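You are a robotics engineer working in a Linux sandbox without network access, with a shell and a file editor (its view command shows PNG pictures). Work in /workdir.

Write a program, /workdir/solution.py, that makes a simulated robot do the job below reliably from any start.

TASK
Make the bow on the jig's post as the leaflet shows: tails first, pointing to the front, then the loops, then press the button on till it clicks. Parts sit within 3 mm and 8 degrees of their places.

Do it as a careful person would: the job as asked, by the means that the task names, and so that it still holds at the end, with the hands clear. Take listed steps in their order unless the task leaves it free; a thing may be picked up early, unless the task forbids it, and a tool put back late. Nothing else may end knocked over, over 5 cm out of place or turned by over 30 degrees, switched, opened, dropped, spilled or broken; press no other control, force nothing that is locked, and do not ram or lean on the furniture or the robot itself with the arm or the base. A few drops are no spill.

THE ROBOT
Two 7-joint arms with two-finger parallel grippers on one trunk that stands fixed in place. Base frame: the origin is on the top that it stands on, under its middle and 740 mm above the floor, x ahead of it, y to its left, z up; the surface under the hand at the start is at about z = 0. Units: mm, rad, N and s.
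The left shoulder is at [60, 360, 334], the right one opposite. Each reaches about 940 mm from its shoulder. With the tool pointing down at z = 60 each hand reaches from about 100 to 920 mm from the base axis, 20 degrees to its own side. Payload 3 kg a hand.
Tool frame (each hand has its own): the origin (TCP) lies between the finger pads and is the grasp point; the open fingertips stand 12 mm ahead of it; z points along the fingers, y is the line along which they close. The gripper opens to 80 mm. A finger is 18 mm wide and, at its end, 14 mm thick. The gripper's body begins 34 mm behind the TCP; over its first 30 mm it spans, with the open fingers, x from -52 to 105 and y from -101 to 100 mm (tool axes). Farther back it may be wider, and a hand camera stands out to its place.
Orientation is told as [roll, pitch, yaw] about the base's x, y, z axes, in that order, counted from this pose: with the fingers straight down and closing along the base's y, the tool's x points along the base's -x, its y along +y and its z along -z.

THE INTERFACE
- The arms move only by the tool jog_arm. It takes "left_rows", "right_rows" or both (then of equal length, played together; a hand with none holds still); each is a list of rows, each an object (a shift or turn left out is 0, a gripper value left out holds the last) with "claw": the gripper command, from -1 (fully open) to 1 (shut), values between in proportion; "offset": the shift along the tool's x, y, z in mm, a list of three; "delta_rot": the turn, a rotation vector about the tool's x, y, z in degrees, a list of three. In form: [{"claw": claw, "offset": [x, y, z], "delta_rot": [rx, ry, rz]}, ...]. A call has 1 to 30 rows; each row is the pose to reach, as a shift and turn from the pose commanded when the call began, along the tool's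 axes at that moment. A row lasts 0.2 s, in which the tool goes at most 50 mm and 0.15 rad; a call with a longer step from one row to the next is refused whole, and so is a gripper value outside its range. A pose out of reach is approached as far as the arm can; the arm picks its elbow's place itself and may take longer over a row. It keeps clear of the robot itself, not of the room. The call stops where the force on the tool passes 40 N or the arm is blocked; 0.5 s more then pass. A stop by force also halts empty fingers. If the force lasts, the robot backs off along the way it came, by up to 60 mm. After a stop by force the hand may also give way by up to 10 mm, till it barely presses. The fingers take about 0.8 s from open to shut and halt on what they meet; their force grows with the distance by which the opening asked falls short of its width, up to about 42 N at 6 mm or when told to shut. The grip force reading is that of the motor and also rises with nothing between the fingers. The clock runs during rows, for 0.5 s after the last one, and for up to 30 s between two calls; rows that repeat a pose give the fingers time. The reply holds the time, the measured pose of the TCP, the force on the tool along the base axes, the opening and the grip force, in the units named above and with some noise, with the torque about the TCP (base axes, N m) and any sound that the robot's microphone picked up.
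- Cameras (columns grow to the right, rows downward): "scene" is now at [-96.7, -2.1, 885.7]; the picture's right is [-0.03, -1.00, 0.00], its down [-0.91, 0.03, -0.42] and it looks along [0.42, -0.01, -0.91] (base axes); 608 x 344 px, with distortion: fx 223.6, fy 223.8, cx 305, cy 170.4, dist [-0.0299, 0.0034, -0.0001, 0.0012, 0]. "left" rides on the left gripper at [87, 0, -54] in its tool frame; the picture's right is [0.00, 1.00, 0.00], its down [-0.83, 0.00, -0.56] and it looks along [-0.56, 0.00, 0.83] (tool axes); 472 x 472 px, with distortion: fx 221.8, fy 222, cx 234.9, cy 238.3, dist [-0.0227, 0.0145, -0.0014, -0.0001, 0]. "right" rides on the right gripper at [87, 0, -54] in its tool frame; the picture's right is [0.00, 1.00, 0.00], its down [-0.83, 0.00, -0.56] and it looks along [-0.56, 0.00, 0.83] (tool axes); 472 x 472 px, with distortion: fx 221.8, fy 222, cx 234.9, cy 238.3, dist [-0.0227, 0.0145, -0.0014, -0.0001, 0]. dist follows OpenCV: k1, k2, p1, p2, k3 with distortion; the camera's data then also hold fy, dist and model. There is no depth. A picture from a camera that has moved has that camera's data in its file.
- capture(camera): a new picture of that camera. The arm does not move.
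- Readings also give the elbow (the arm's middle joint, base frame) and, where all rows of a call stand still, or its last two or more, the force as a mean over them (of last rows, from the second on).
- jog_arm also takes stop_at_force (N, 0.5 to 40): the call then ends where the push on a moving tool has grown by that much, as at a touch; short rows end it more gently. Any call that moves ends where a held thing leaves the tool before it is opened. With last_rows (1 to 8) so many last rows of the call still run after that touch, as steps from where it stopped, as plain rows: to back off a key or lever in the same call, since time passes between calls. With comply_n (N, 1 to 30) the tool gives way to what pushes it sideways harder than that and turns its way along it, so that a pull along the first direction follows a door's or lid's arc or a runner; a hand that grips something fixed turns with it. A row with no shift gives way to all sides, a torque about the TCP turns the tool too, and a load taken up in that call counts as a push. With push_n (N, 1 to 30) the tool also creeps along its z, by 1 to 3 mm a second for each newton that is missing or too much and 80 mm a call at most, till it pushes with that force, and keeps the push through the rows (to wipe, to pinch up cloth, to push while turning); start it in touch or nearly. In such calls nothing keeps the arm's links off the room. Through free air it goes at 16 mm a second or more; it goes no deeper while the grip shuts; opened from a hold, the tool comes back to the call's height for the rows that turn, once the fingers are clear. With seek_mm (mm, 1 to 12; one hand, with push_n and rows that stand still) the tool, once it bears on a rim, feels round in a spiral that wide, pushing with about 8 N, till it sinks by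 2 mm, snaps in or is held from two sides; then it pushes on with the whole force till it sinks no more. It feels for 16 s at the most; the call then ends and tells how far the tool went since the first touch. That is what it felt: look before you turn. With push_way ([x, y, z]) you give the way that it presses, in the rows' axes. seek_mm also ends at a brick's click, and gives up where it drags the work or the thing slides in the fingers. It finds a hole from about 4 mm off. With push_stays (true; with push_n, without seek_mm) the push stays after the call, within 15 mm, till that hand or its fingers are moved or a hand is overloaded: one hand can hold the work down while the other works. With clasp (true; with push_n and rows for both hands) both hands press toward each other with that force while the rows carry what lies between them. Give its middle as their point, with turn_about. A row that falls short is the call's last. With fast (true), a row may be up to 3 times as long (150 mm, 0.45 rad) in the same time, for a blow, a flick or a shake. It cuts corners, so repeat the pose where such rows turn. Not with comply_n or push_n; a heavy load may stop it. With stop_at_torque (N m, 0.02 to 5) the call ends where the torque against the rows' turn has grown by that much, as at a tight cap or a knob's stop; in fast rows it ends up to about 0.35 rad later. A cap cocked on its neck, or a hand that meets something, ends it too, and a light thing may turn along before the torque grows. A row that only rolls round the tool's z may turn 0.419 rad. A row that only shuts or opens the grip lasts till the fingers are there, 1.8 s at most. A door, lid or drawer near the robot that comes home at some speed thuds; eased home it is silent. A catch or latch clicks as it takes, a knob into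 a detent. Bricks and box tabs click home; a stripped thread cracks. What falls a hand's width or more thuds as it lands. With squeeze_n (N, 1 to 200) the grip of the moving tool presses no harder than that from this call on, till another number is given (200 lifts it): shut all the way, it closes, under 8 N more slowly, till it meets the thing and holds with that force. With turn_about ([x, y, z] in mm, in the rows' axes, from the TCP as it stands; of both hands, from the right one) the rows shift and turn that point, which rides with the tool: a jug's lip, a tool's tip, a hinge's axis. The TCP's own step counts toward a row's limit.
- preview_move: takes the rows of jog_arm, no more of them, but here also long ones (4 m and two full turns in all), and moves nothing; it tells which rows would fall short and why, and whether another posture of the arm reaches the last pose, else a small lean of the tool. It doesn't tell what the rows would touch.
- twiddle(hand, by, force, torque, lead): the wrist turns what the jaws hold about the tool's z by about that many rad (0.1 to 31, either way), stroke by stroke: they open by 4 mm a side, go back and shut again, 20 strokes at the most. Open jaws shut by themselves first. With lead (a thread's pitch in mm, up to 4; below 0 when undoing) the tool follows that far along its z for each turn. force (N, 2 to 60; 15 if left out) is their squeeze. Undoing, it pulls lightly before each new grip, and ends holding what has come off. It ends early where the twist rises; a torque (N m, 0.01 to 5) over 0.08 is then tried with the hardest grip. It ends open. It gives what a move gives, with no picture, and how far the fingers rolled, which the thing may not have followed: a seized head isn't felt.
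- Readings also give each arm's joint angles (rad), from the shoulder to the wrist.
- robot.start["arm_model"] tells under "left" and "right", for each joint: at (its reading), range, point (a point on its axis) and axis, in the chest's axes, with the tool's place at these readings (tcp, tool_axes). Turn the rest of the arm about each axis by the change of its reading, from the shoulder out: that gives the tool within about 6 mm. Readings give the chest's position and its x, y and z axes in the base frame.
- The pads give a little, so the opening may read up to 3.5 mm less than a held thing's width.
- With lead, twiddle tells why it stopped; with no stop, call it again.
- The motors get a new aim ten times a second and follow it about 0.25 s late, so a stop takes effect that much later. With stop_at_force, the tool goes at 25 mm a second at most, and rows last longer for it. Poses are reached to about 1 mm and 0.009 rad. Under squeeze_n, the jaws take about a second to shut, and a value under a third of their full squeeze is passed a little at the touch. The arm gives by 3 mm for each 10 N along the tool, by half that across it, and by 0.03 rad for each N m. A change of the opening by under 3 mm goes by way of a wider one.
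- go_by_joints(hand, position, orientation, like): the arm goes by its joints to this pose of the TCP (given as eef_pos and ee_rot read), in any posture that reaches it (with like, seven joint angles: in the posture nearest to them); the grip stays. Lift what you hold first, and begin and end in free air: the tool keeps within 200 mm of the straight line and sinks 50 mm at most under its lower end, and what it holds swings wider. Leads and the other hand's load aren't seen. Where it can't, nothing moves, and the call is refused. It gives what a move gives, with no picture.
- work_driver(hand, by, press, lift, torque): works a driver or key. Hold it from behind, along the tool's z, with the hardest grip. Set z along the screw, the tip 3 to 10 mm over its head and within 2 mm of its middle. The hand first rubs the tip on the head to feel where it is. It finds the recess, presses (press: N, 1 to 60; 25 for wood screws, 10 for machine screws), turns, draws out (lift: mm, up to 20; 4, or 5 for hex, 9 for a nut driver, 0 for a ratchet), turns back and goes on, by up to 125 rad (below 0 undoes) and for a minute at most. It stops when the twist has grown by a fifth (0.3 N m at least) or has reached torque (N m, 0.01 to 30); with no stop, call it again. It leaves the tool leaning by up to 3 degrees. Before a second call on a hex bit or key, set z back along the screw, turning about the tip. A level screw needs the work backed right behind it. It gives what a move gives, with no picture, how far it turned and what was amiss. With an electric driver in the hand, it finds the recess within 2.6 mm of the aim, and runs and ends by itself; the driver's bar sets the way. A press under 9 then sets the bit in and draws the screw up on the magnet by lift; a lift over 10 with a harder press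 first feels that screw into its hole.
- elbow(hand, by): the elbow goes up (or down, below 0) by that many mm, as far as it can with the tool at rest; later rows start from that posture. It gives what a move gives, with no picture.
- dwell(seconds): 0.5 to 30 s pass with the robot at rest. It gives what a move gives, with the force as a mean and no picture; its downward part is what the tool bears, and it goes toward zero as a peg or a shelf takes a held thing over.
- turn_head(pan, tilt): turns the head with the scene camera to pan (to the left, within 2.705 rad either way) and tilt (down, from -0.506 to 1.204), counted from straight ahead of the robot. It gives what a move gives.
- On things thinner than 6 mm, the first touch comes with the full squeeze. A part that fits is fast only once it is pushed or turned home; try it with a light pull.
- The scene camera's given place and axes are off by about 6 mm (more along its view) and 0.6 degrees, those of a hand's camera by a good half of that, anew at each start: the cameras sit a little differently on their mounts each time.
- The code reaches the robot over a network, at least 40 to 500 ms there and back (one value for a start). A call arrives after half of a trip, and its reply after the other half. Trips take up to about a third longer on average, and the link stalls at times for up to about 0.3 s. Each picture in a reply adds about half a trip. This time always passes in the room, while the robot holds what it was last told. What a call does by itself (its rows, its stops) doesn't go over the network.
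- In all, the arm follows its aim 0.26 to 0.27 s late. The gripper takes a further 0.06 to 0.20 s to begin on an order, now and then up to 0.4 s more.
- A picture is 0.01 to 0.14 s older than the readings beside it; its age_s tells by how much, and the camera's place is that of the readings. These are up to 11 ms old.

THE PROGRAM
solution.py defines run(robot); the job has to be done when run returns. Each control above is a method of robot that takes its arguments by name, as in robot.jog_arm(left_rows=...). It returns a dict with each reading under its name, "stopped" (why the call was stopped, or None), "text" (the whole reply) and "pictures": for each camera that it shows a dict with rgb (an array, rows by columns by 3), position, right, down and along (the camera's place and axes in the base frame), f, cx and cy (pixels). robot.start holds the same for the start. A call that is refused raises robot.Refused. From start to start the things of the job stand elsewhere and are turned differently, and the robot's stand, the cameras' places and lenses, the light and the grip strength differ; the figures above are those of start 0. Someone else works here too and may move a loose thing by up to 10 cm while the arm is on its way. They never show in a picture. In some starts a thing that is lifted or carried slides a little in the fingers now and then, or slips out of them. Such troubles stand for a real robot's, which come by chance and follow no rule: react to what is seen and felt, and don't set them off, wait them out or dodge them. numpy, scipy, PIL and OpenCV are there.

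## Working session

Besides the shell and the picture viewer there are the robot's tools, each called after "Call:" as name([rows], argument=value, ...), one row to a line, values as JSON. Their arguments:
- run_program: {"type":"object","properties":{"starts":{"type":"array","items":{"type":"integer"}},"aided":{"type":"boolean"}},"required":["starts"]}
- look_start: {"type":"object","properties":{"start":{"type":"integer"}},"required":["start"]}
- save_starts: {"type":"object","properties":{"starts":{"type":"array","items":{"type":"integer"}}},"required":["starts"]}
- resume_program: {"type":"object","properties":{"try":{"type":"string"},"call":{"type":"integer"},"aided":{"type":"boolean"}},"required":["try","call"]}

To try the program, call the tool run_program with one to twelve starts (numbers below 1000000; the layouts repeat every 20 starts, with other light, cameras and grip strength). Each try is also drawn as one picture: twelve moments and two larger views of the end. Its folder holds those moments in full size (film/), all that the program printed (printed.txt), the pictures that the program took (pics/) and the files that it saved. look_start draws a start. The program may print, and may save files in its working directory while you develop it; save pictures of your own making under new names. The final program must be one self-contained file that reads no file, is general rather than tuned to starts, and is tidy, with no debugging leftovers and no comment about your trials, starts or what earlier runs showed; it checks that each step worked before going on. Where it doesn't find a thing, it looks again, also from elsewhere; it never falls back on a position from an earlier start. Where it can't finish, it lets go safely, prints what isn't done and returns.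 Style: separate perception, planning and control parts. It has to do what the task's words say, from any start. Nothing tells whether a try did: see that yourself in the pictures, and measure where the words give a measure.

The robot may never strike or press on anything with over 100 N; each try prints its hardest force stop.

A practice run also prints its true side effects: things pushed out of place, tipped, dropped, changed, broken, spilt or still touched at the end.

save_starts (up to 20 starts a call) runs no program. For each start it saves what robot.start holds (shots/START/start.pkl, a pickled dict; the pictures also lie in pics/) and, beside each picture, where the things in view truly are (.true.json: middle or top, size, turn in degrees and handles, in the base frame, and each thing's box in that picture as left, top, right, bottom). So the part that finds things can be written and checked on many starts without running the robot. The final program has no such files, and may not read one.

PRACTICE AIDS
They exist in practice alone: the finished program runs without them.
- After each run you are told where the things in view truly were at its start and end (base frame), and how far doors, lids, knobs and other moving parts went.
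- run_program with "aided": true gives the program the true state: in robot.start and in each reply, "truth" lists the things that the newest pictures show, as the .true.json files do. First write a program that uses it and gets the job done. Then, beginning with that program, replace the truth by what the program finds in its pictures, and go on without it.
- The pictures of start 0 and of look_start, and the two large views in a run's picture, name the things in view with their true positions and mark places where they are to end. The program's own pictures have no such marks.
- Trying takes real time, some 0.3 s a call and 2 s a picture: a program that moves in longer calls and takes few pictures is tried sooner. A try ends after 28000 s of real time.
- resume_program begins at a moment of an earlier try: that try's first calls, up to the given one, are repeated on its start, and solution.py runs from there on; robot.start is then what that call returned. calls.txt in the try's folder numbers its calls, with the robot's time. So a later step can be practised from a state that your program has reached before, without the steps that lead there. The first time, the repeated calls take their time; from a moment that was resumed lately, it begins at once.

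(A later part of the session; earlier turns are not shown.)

View /workdir/runs/056_start252/film.png

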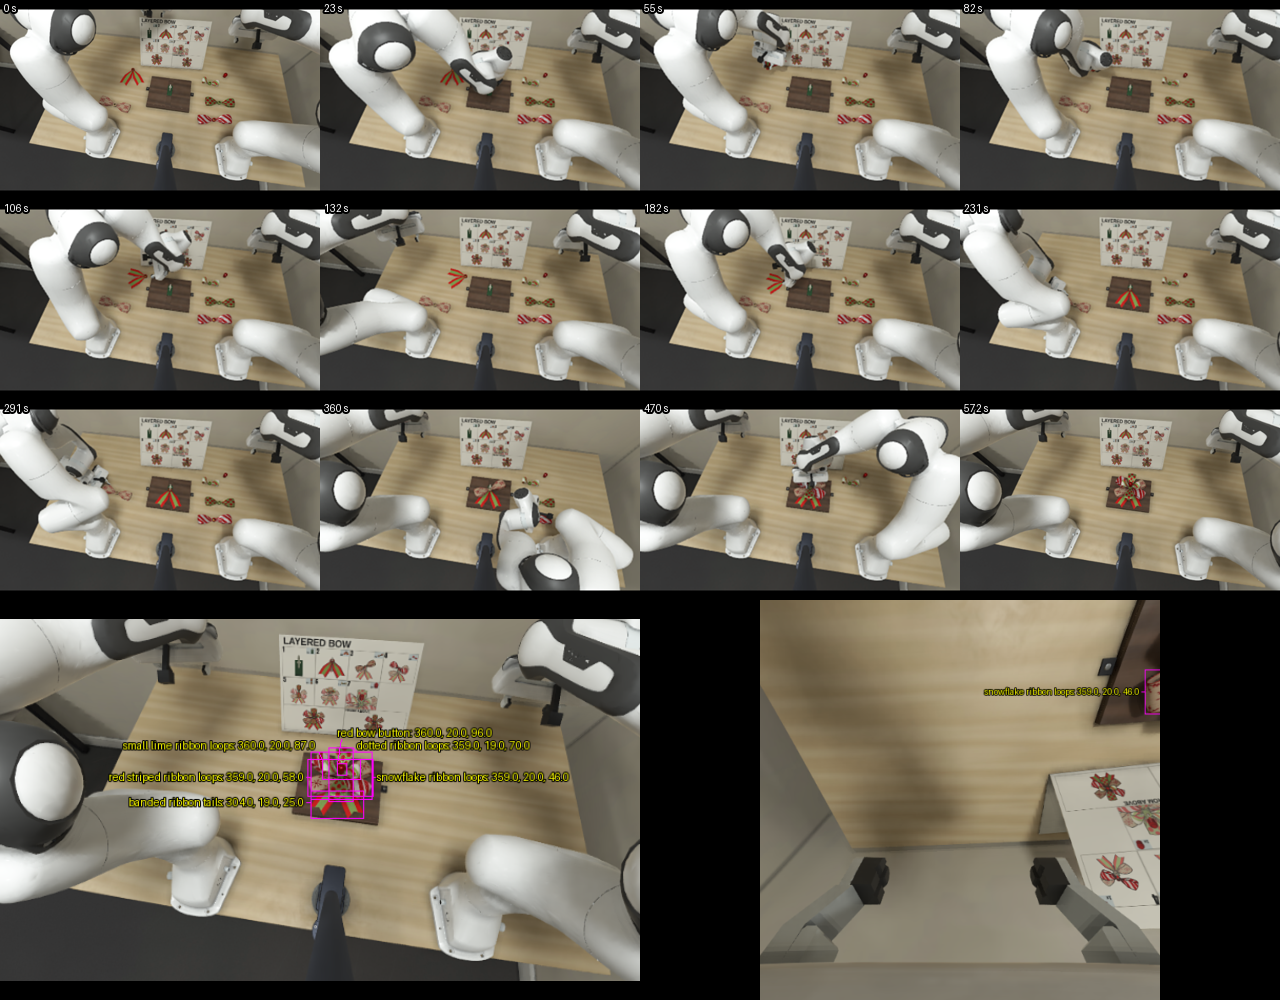

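```bash
cd /workdir; python3 - <<'E'
import glob,cv2,numpy as np
def mont(rows,name):
    out=[]
    for s,ns in rows:
        d=glob.glob(f'runs/05[56]_start{s}')[0]
        t=[]
        for n in ns:
            f=glob.glob(f'{d}/pics/{n:03d}_*.png')[0]
            im=cv2.resize(cv2.imread(f),(330,330),interpolation=cv2.INTER_AREA)
            cv2.putText(im,f'{s}:{n}',(4,18),0,0.6,(0,255,255),2)
            t.append(im)
        out.append(np.hstack(t))
    cv2.imwrite(name,np.vstack(out))
mont([(240,(53,63,79,82,93)),(241,(163,172,189,192,195)),(242,(110,118,135,144,154)),(243,(132,141,168,178,200))],'/tmp/m1.png')
mont([(247,(31,36,39,43,50)),(248,(83,93,110,120,131)),(252,(59,69,87,97,111)),(252,(163,185,188,198,202))],'/tmp/m2.png')
mont([(259,(77,86,97,100,110)),(259,(110,122,125,134,139)),(259,(207,218,237,240,250))],'/tmp/m3.png')
E
for x in "240 55 75" "241 160 185" "242 110 130" "243 125 160" "248 85 105" "252 60 82" "252 150 175" "259 78 120" "259 200 225"; do set -- $x; echo "== $1"; sed -n "$2,$3p" runs/05[56]_start$1/calls.txt | tr '\n' ';' ; echo; done
```

```text
== 240
55 88.2 s preview_move;56 89.6 s jog_arm;57 89.9 s preview_move;58 91.1 s jog_arm;59 91.5 s preview_move;60 92.7 s jog_arm;61 92.9 s preview_move;62 97.3 s jog_arm;63 97.6 s capture;64 98.1 s preview_move;65 99.9 s jog_arm;66 100.2 s capture;67 102.6 s preview_move;68 103.8 s jog_arm;69 104.1 s preview_move;70 105.4 s jog_arm;71 105.7 s preview_move;72 106.9 s jog_arm;73 107.2 s preview_move;74 111.6 s jog_arm;75 111.9 s capture;
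== 241
160 259.5 s jog_arm;161 259.9 s capture;162 264.3 s preview_move;163 265.9 s jog_arm;164 266.4 s capture;165 267.8 s preview_move;166 271.9 s jog_arm;167 272.4 s capture;168 272.9 s preview_move;169 274.6 s jog_arm;170 275.9 s jog_arm;171 277.2 s jog_arm;172 278.6 s jog_arm;173 280.8 s jog_arm;174 282.3 s jog_arm;175 282.7 s capture;176 284.6 s jog_arm;177 285.0 s preview_move;178 287.3 s jog_arm;179 287.7 s capture;180 289.2 s jog_arm;181 290.4 s jog_arm;182 291.8 s jog_arm;183 294.6 s jog_arm;184 296.2 s jog_arm;185 298.2 s jog_arm;
== 242
110 139.4 s jog_arm;111 140.0 s preview_move;112 144.4 s jog_arm;113 144.5 s capture;114 144.7 s preview_move;115 145.7 s jog_arm;116 145.8 s preview_move;117 146.8 s jog_arm;118 146.9 s preview_move;119 147.9 s jog_arm;120 148.0 s preview_move;121 149.8 s jog_arm;122 149.9 s capture;123 154.1 s preview_move;124 155.1 s jog_arm;125 155.2 s preview_move;126 156.2 s jog_arm;127 156.3 s preview_move;128 157.3 s jog_arm;129 157.4 s preview_move;130 160.0 s jog_arm;
== 243
125 192.3 s preview_move;126 192.7 s preview_move;127 193.2 s preview_move;128 197.5 s jog_arm;129 198.8 s jog_arm;130 201.1 s jog_arm;131 202.7 s jog_arm;132 203.2 s preview_move;133 204.9 s jog_arm;134 205.3 s preview_move;135 206.8 s jog_arm;136 207.2 s preview_move;137 208.7 s jog_arm;138 209.1 s preview_move;139 212.6 s jog_arm;140 213.0 s capture;141 213.9 s preview_move;142 215.6 s jog_arm;143 216.0 s preview_move;144 217.5 s jog_arm;145 217.9 s preview_move;146 219.4 s jog_arm;147 219.8 s preview_move;148 223.5 s jog_arm;149 223.9 s capture;150 224.6 s preview_move;151 225.1 s preview_move;152 225.4 s preview_move;153 225.8 s preview_move;154 226.3 s preview_move;155 226.7 s preview_move;156 229.8 s jog_arm;157 230.2 s preview_move;158 232.3 s jog_arm;159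 232.7 s preview_move;160 234.8 s jog_arm;
== 248
85 98.2 s preview_move;86 99.4 s jog_arm;87 99.5 s preview_move;88 100.7 s jog_arm;89 100.8 s preview_move;90 102.0 s jog_arm;91 102.1 s preview_move;92 104.5 s jog_arm;93 104.6 s capture;94 104.8 s preview_move;95 106.0 s jog_arm;96 106.1 s preview_move;97 107.1 s jog_arm;98 107.2 s preview_move;99 108.2 s jog_arm;100 108.2 s preview_move;101 109.9 s jog_arm;102 109.9 s capture;103 113.1 s preview_move;104 115.1 s jog_arm;105 115.2 s preview_move;
== 252
60 105.5 s jog_arm;61 106.0 s preview_move;62 107.6 s jog_arm;63 108.0 s preview_move;64 109.4 s jog_arm;65 109.8 s preview_move;66 111.2 s jog_arm;67 111.6 s preview_move;68 114.7 s jog_arm;69 115.2 s capture;70 115.9 s preview_move;71 117.2 s jog_arm;72 117.6 s preview_move;73 119.0 s jog_arm;74 119.4 s preview_move;75 120.8 s jog_arm;76 121.2 s preview_move;77 123.1 s jog_arm;78 123.7 s capture;79 127.2 s preview_move;80 129.7 s jog_arm;81 130.2 s preview_move;82 132.2 s jog_arm;
== 252
150 245.1 s preview_move;151 246.6 s jog_arm;152 247.1 s preview_move;153 250.7 s jog_arm;154 251.1 s capture;155 251.8 s preview_move;156 254.2 s jog_arm;157 254.6 s capture;158 257.7 s preview_move;159 259.1 s jog_arm;160 259.6 s preview_move;161 261.1 s jog_arm;162 261.6 s preview_move;163 263.0 s jog_arm;164 263.6 s preview_move;165 266.1 s jog_arm;166 266.6 s capture;167 267.8 s preview_move;168 271.9 s jog_arm;169 272.2 s capture;170 272.9 s preview_move;171 274.7 s jog_arm;172 276.0 s jog_arm;173 277.5 s jog_arm;174 280.0 s jog_arm;175 282.1 s jog_arm;
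== 259
78 95.1 s jog_arm;79 95.3 s preview_move;80 97.3 s jog_arm;81 97.4 s capture;82 97.6 s preview_move;83 99.2 s jog_arm;84 99.3 s capture;85 104.6 s preview_move;86 106.8 s jog_arm;87 106.9 s preview_move;88 108.3 s jog_arm;89 109.3 s jog_arm;90 111.4 s jog_arm;91 112.6 s jog_arm;92 112.7 s capture;93 114.2 s jog_arm;94 114.3 s preview_move;95 115.7 s jog_arm;96 120.1 s jog_arm;97 121.3 s jog_arm;98 123.5 s jog_arm;99 125.0 s jog_arm;100 125.2 s preview_move;101 127.4 s jog_arm;102 127.5 s capture;103 128.1 s preview_move;104 130.5 s jog_arm;105 130.6 s capture;106 130.8 s preview_move;107 132.2 s jog_arm;108 133.2 s jog_arm;109 134.2 s jog_arm;110 135.3 s jog_arm;111 137.3 s jog_arm;112 138.3 s jog_arm;113 138.4 s capture;114 139.9 s jog_arm;115 140.0 s preview_move;116 142.6 s jog_arm;117 142.7 s capture;118 143.8 s jog_arm;119 144.8 s jog_arm;120 145.8 s jog_arm;
== 259
200 256.4 s jog_arm;201 256.5 s preview_move;202 258.1 s jog_arm;203 258.3 s preview_move;204 261.8 s jog_arm;205 261.9 s capture;206 262.1 s preview_move;207 263.8 s jog_arm;208 263.8 s capture;209 269.5 s preview_move;210 271.6 s jog_arm;211 271.7 s preview_move;212 273.8 s jog_arm;213 273.9 s preview_move;214 275.5 s jog_arm;215 275.6 s preview_move;216 279.6 s jog_arm;217 279.7 s capture;218 280.0 s preview_move;219 281.4 s jog_arm;220 282.4 s jog_arm;221 283.6 s jog_arm;222 284.6 s jog_arm;223 286.7 s jog_arm;224 288.4 s jog_arm;225 289.9 s jog_arm;
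```

View /tmp/m1.png

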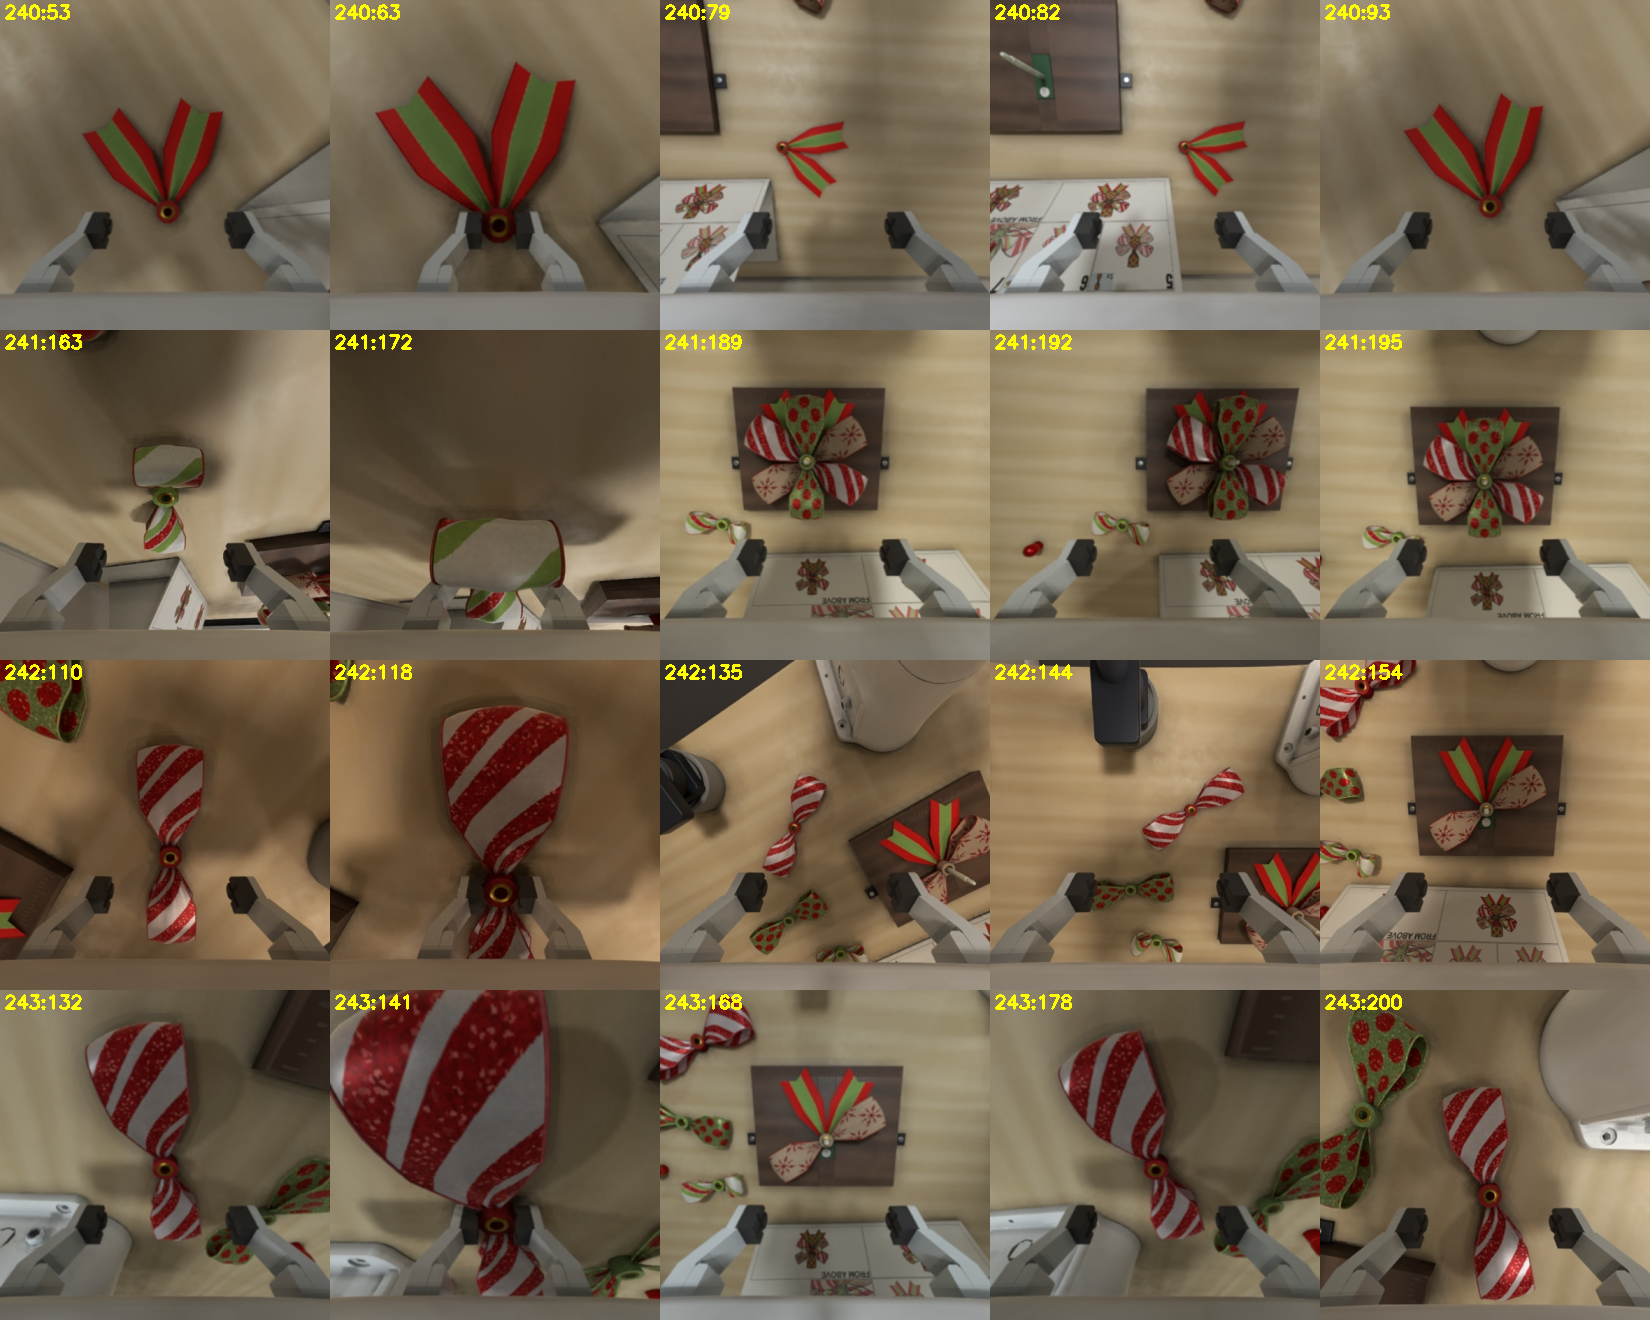

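View /tmp/m2.png

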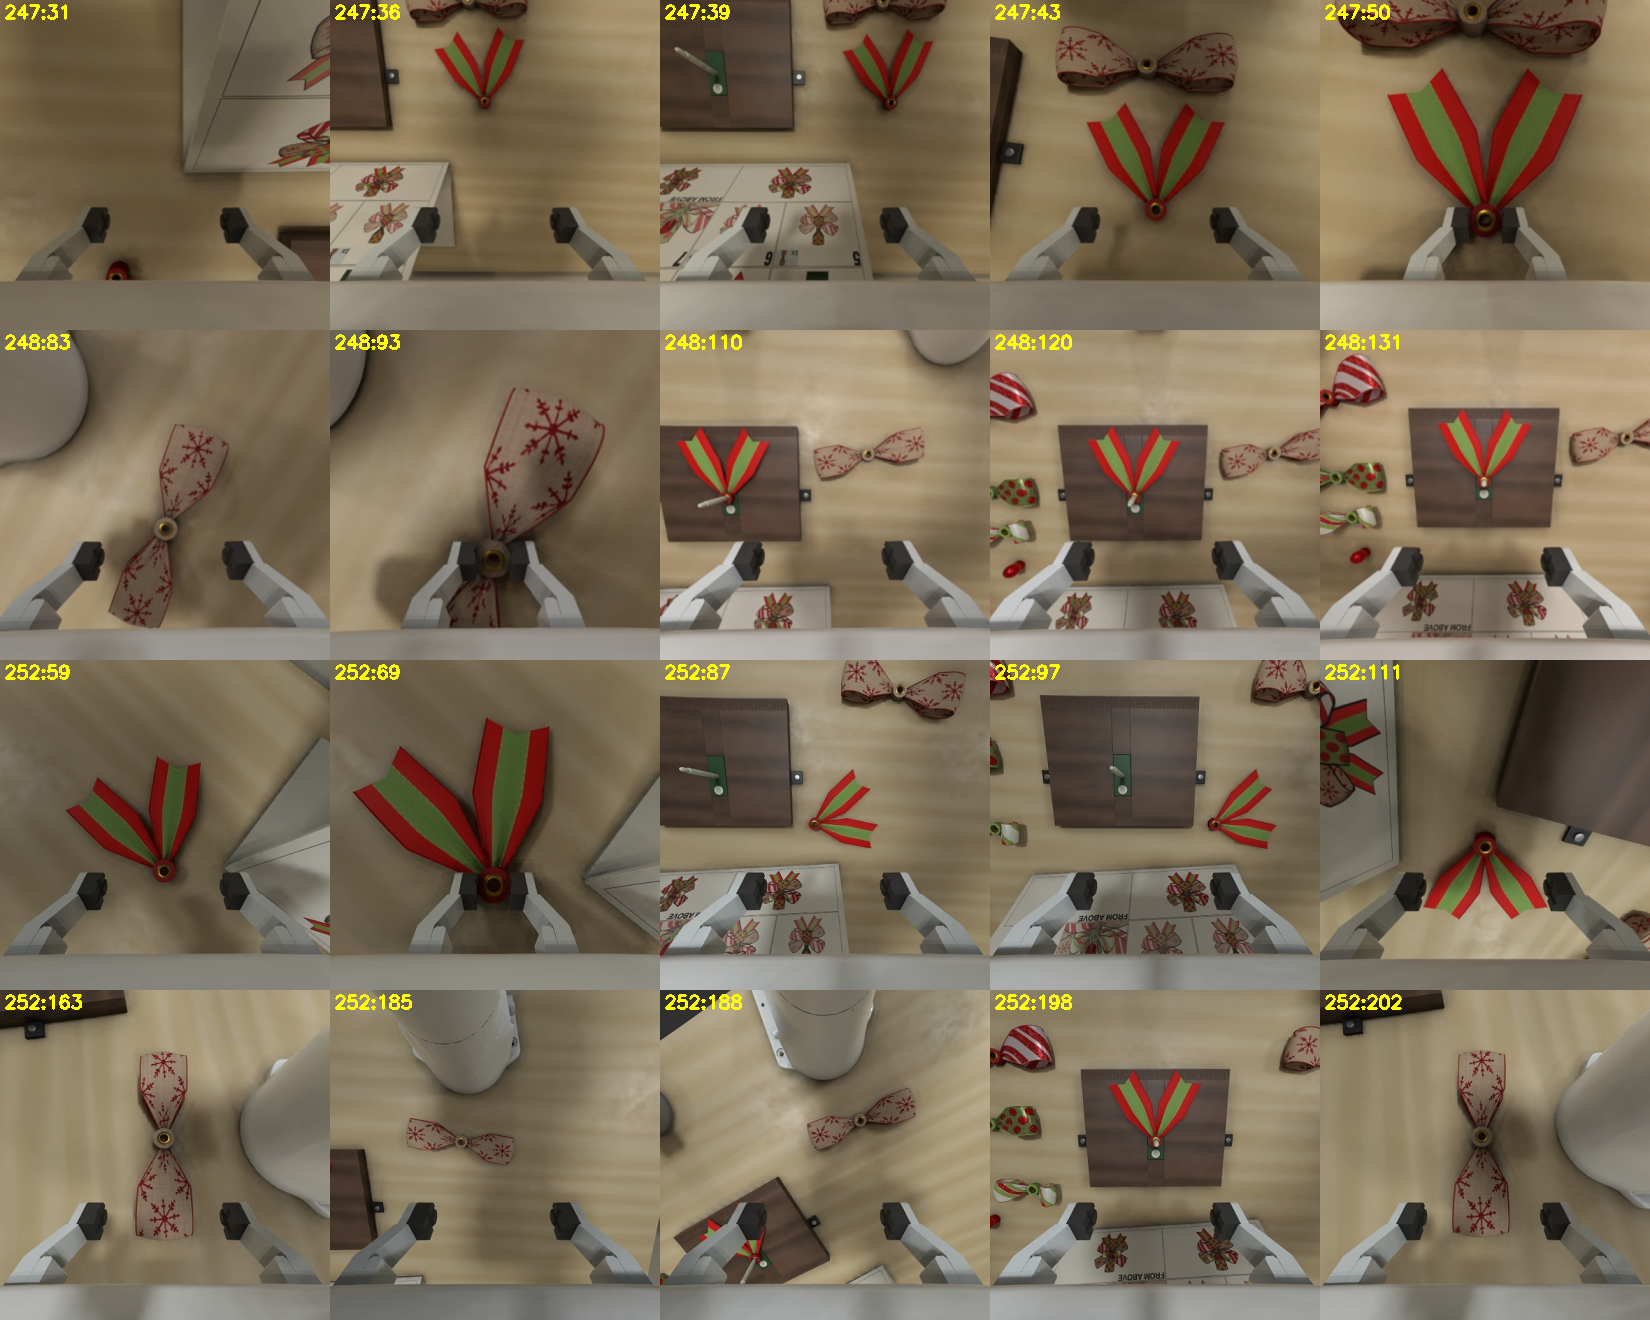

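View /tmp/m3.png

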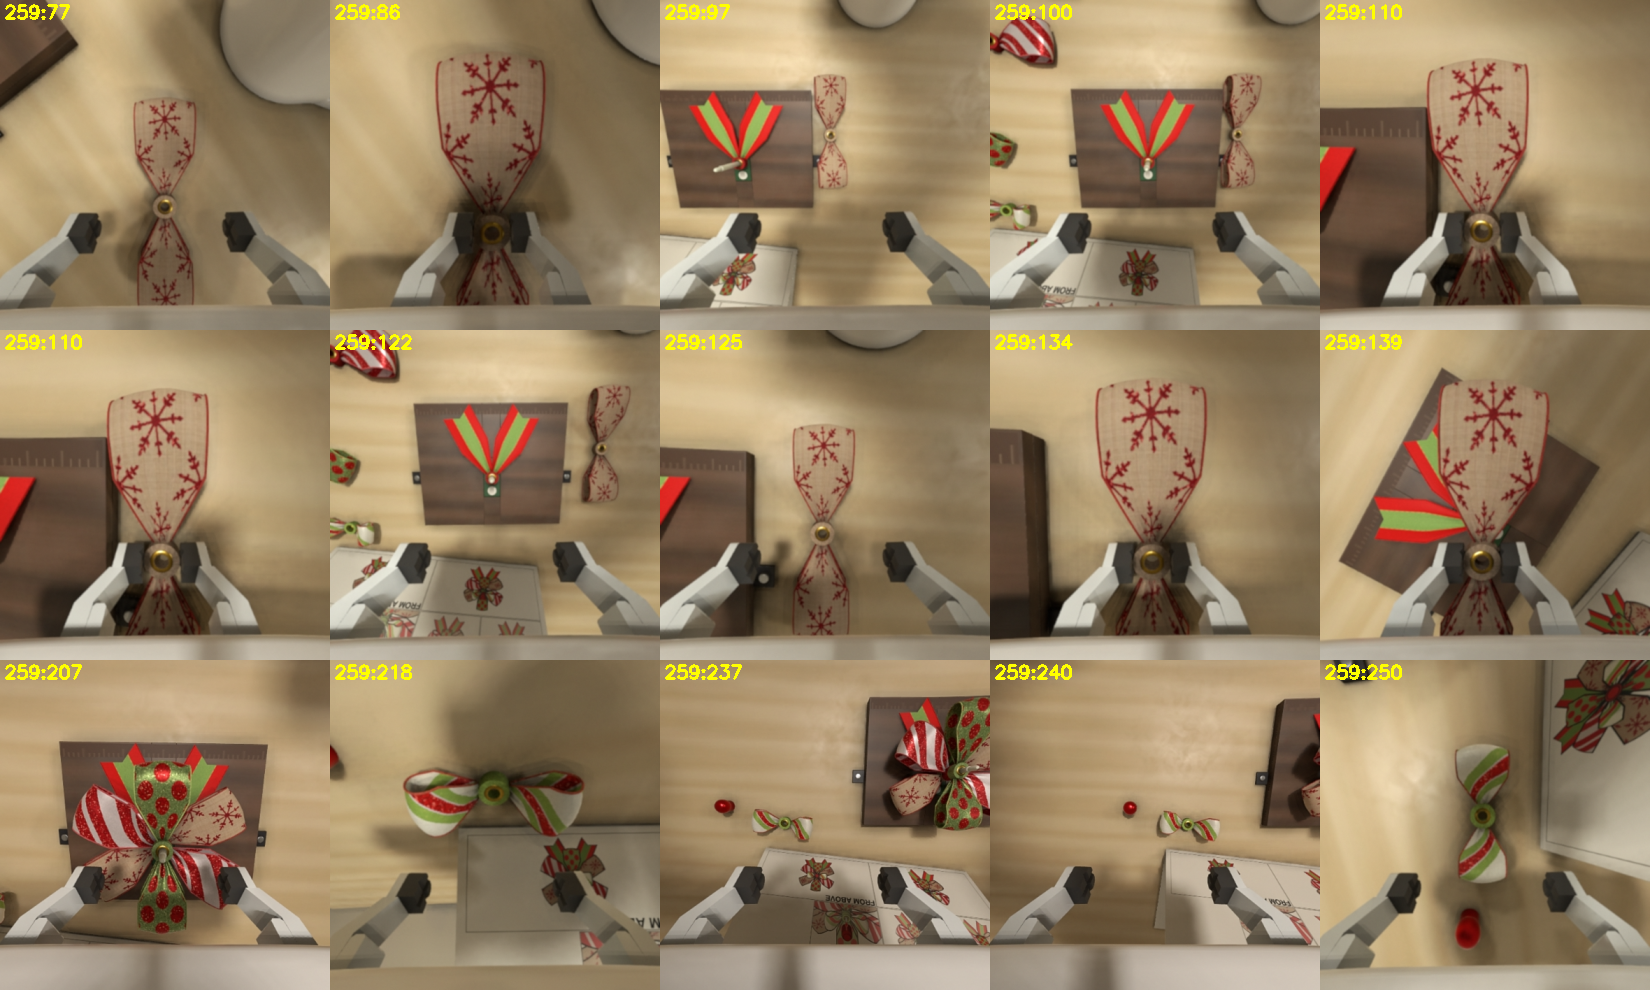

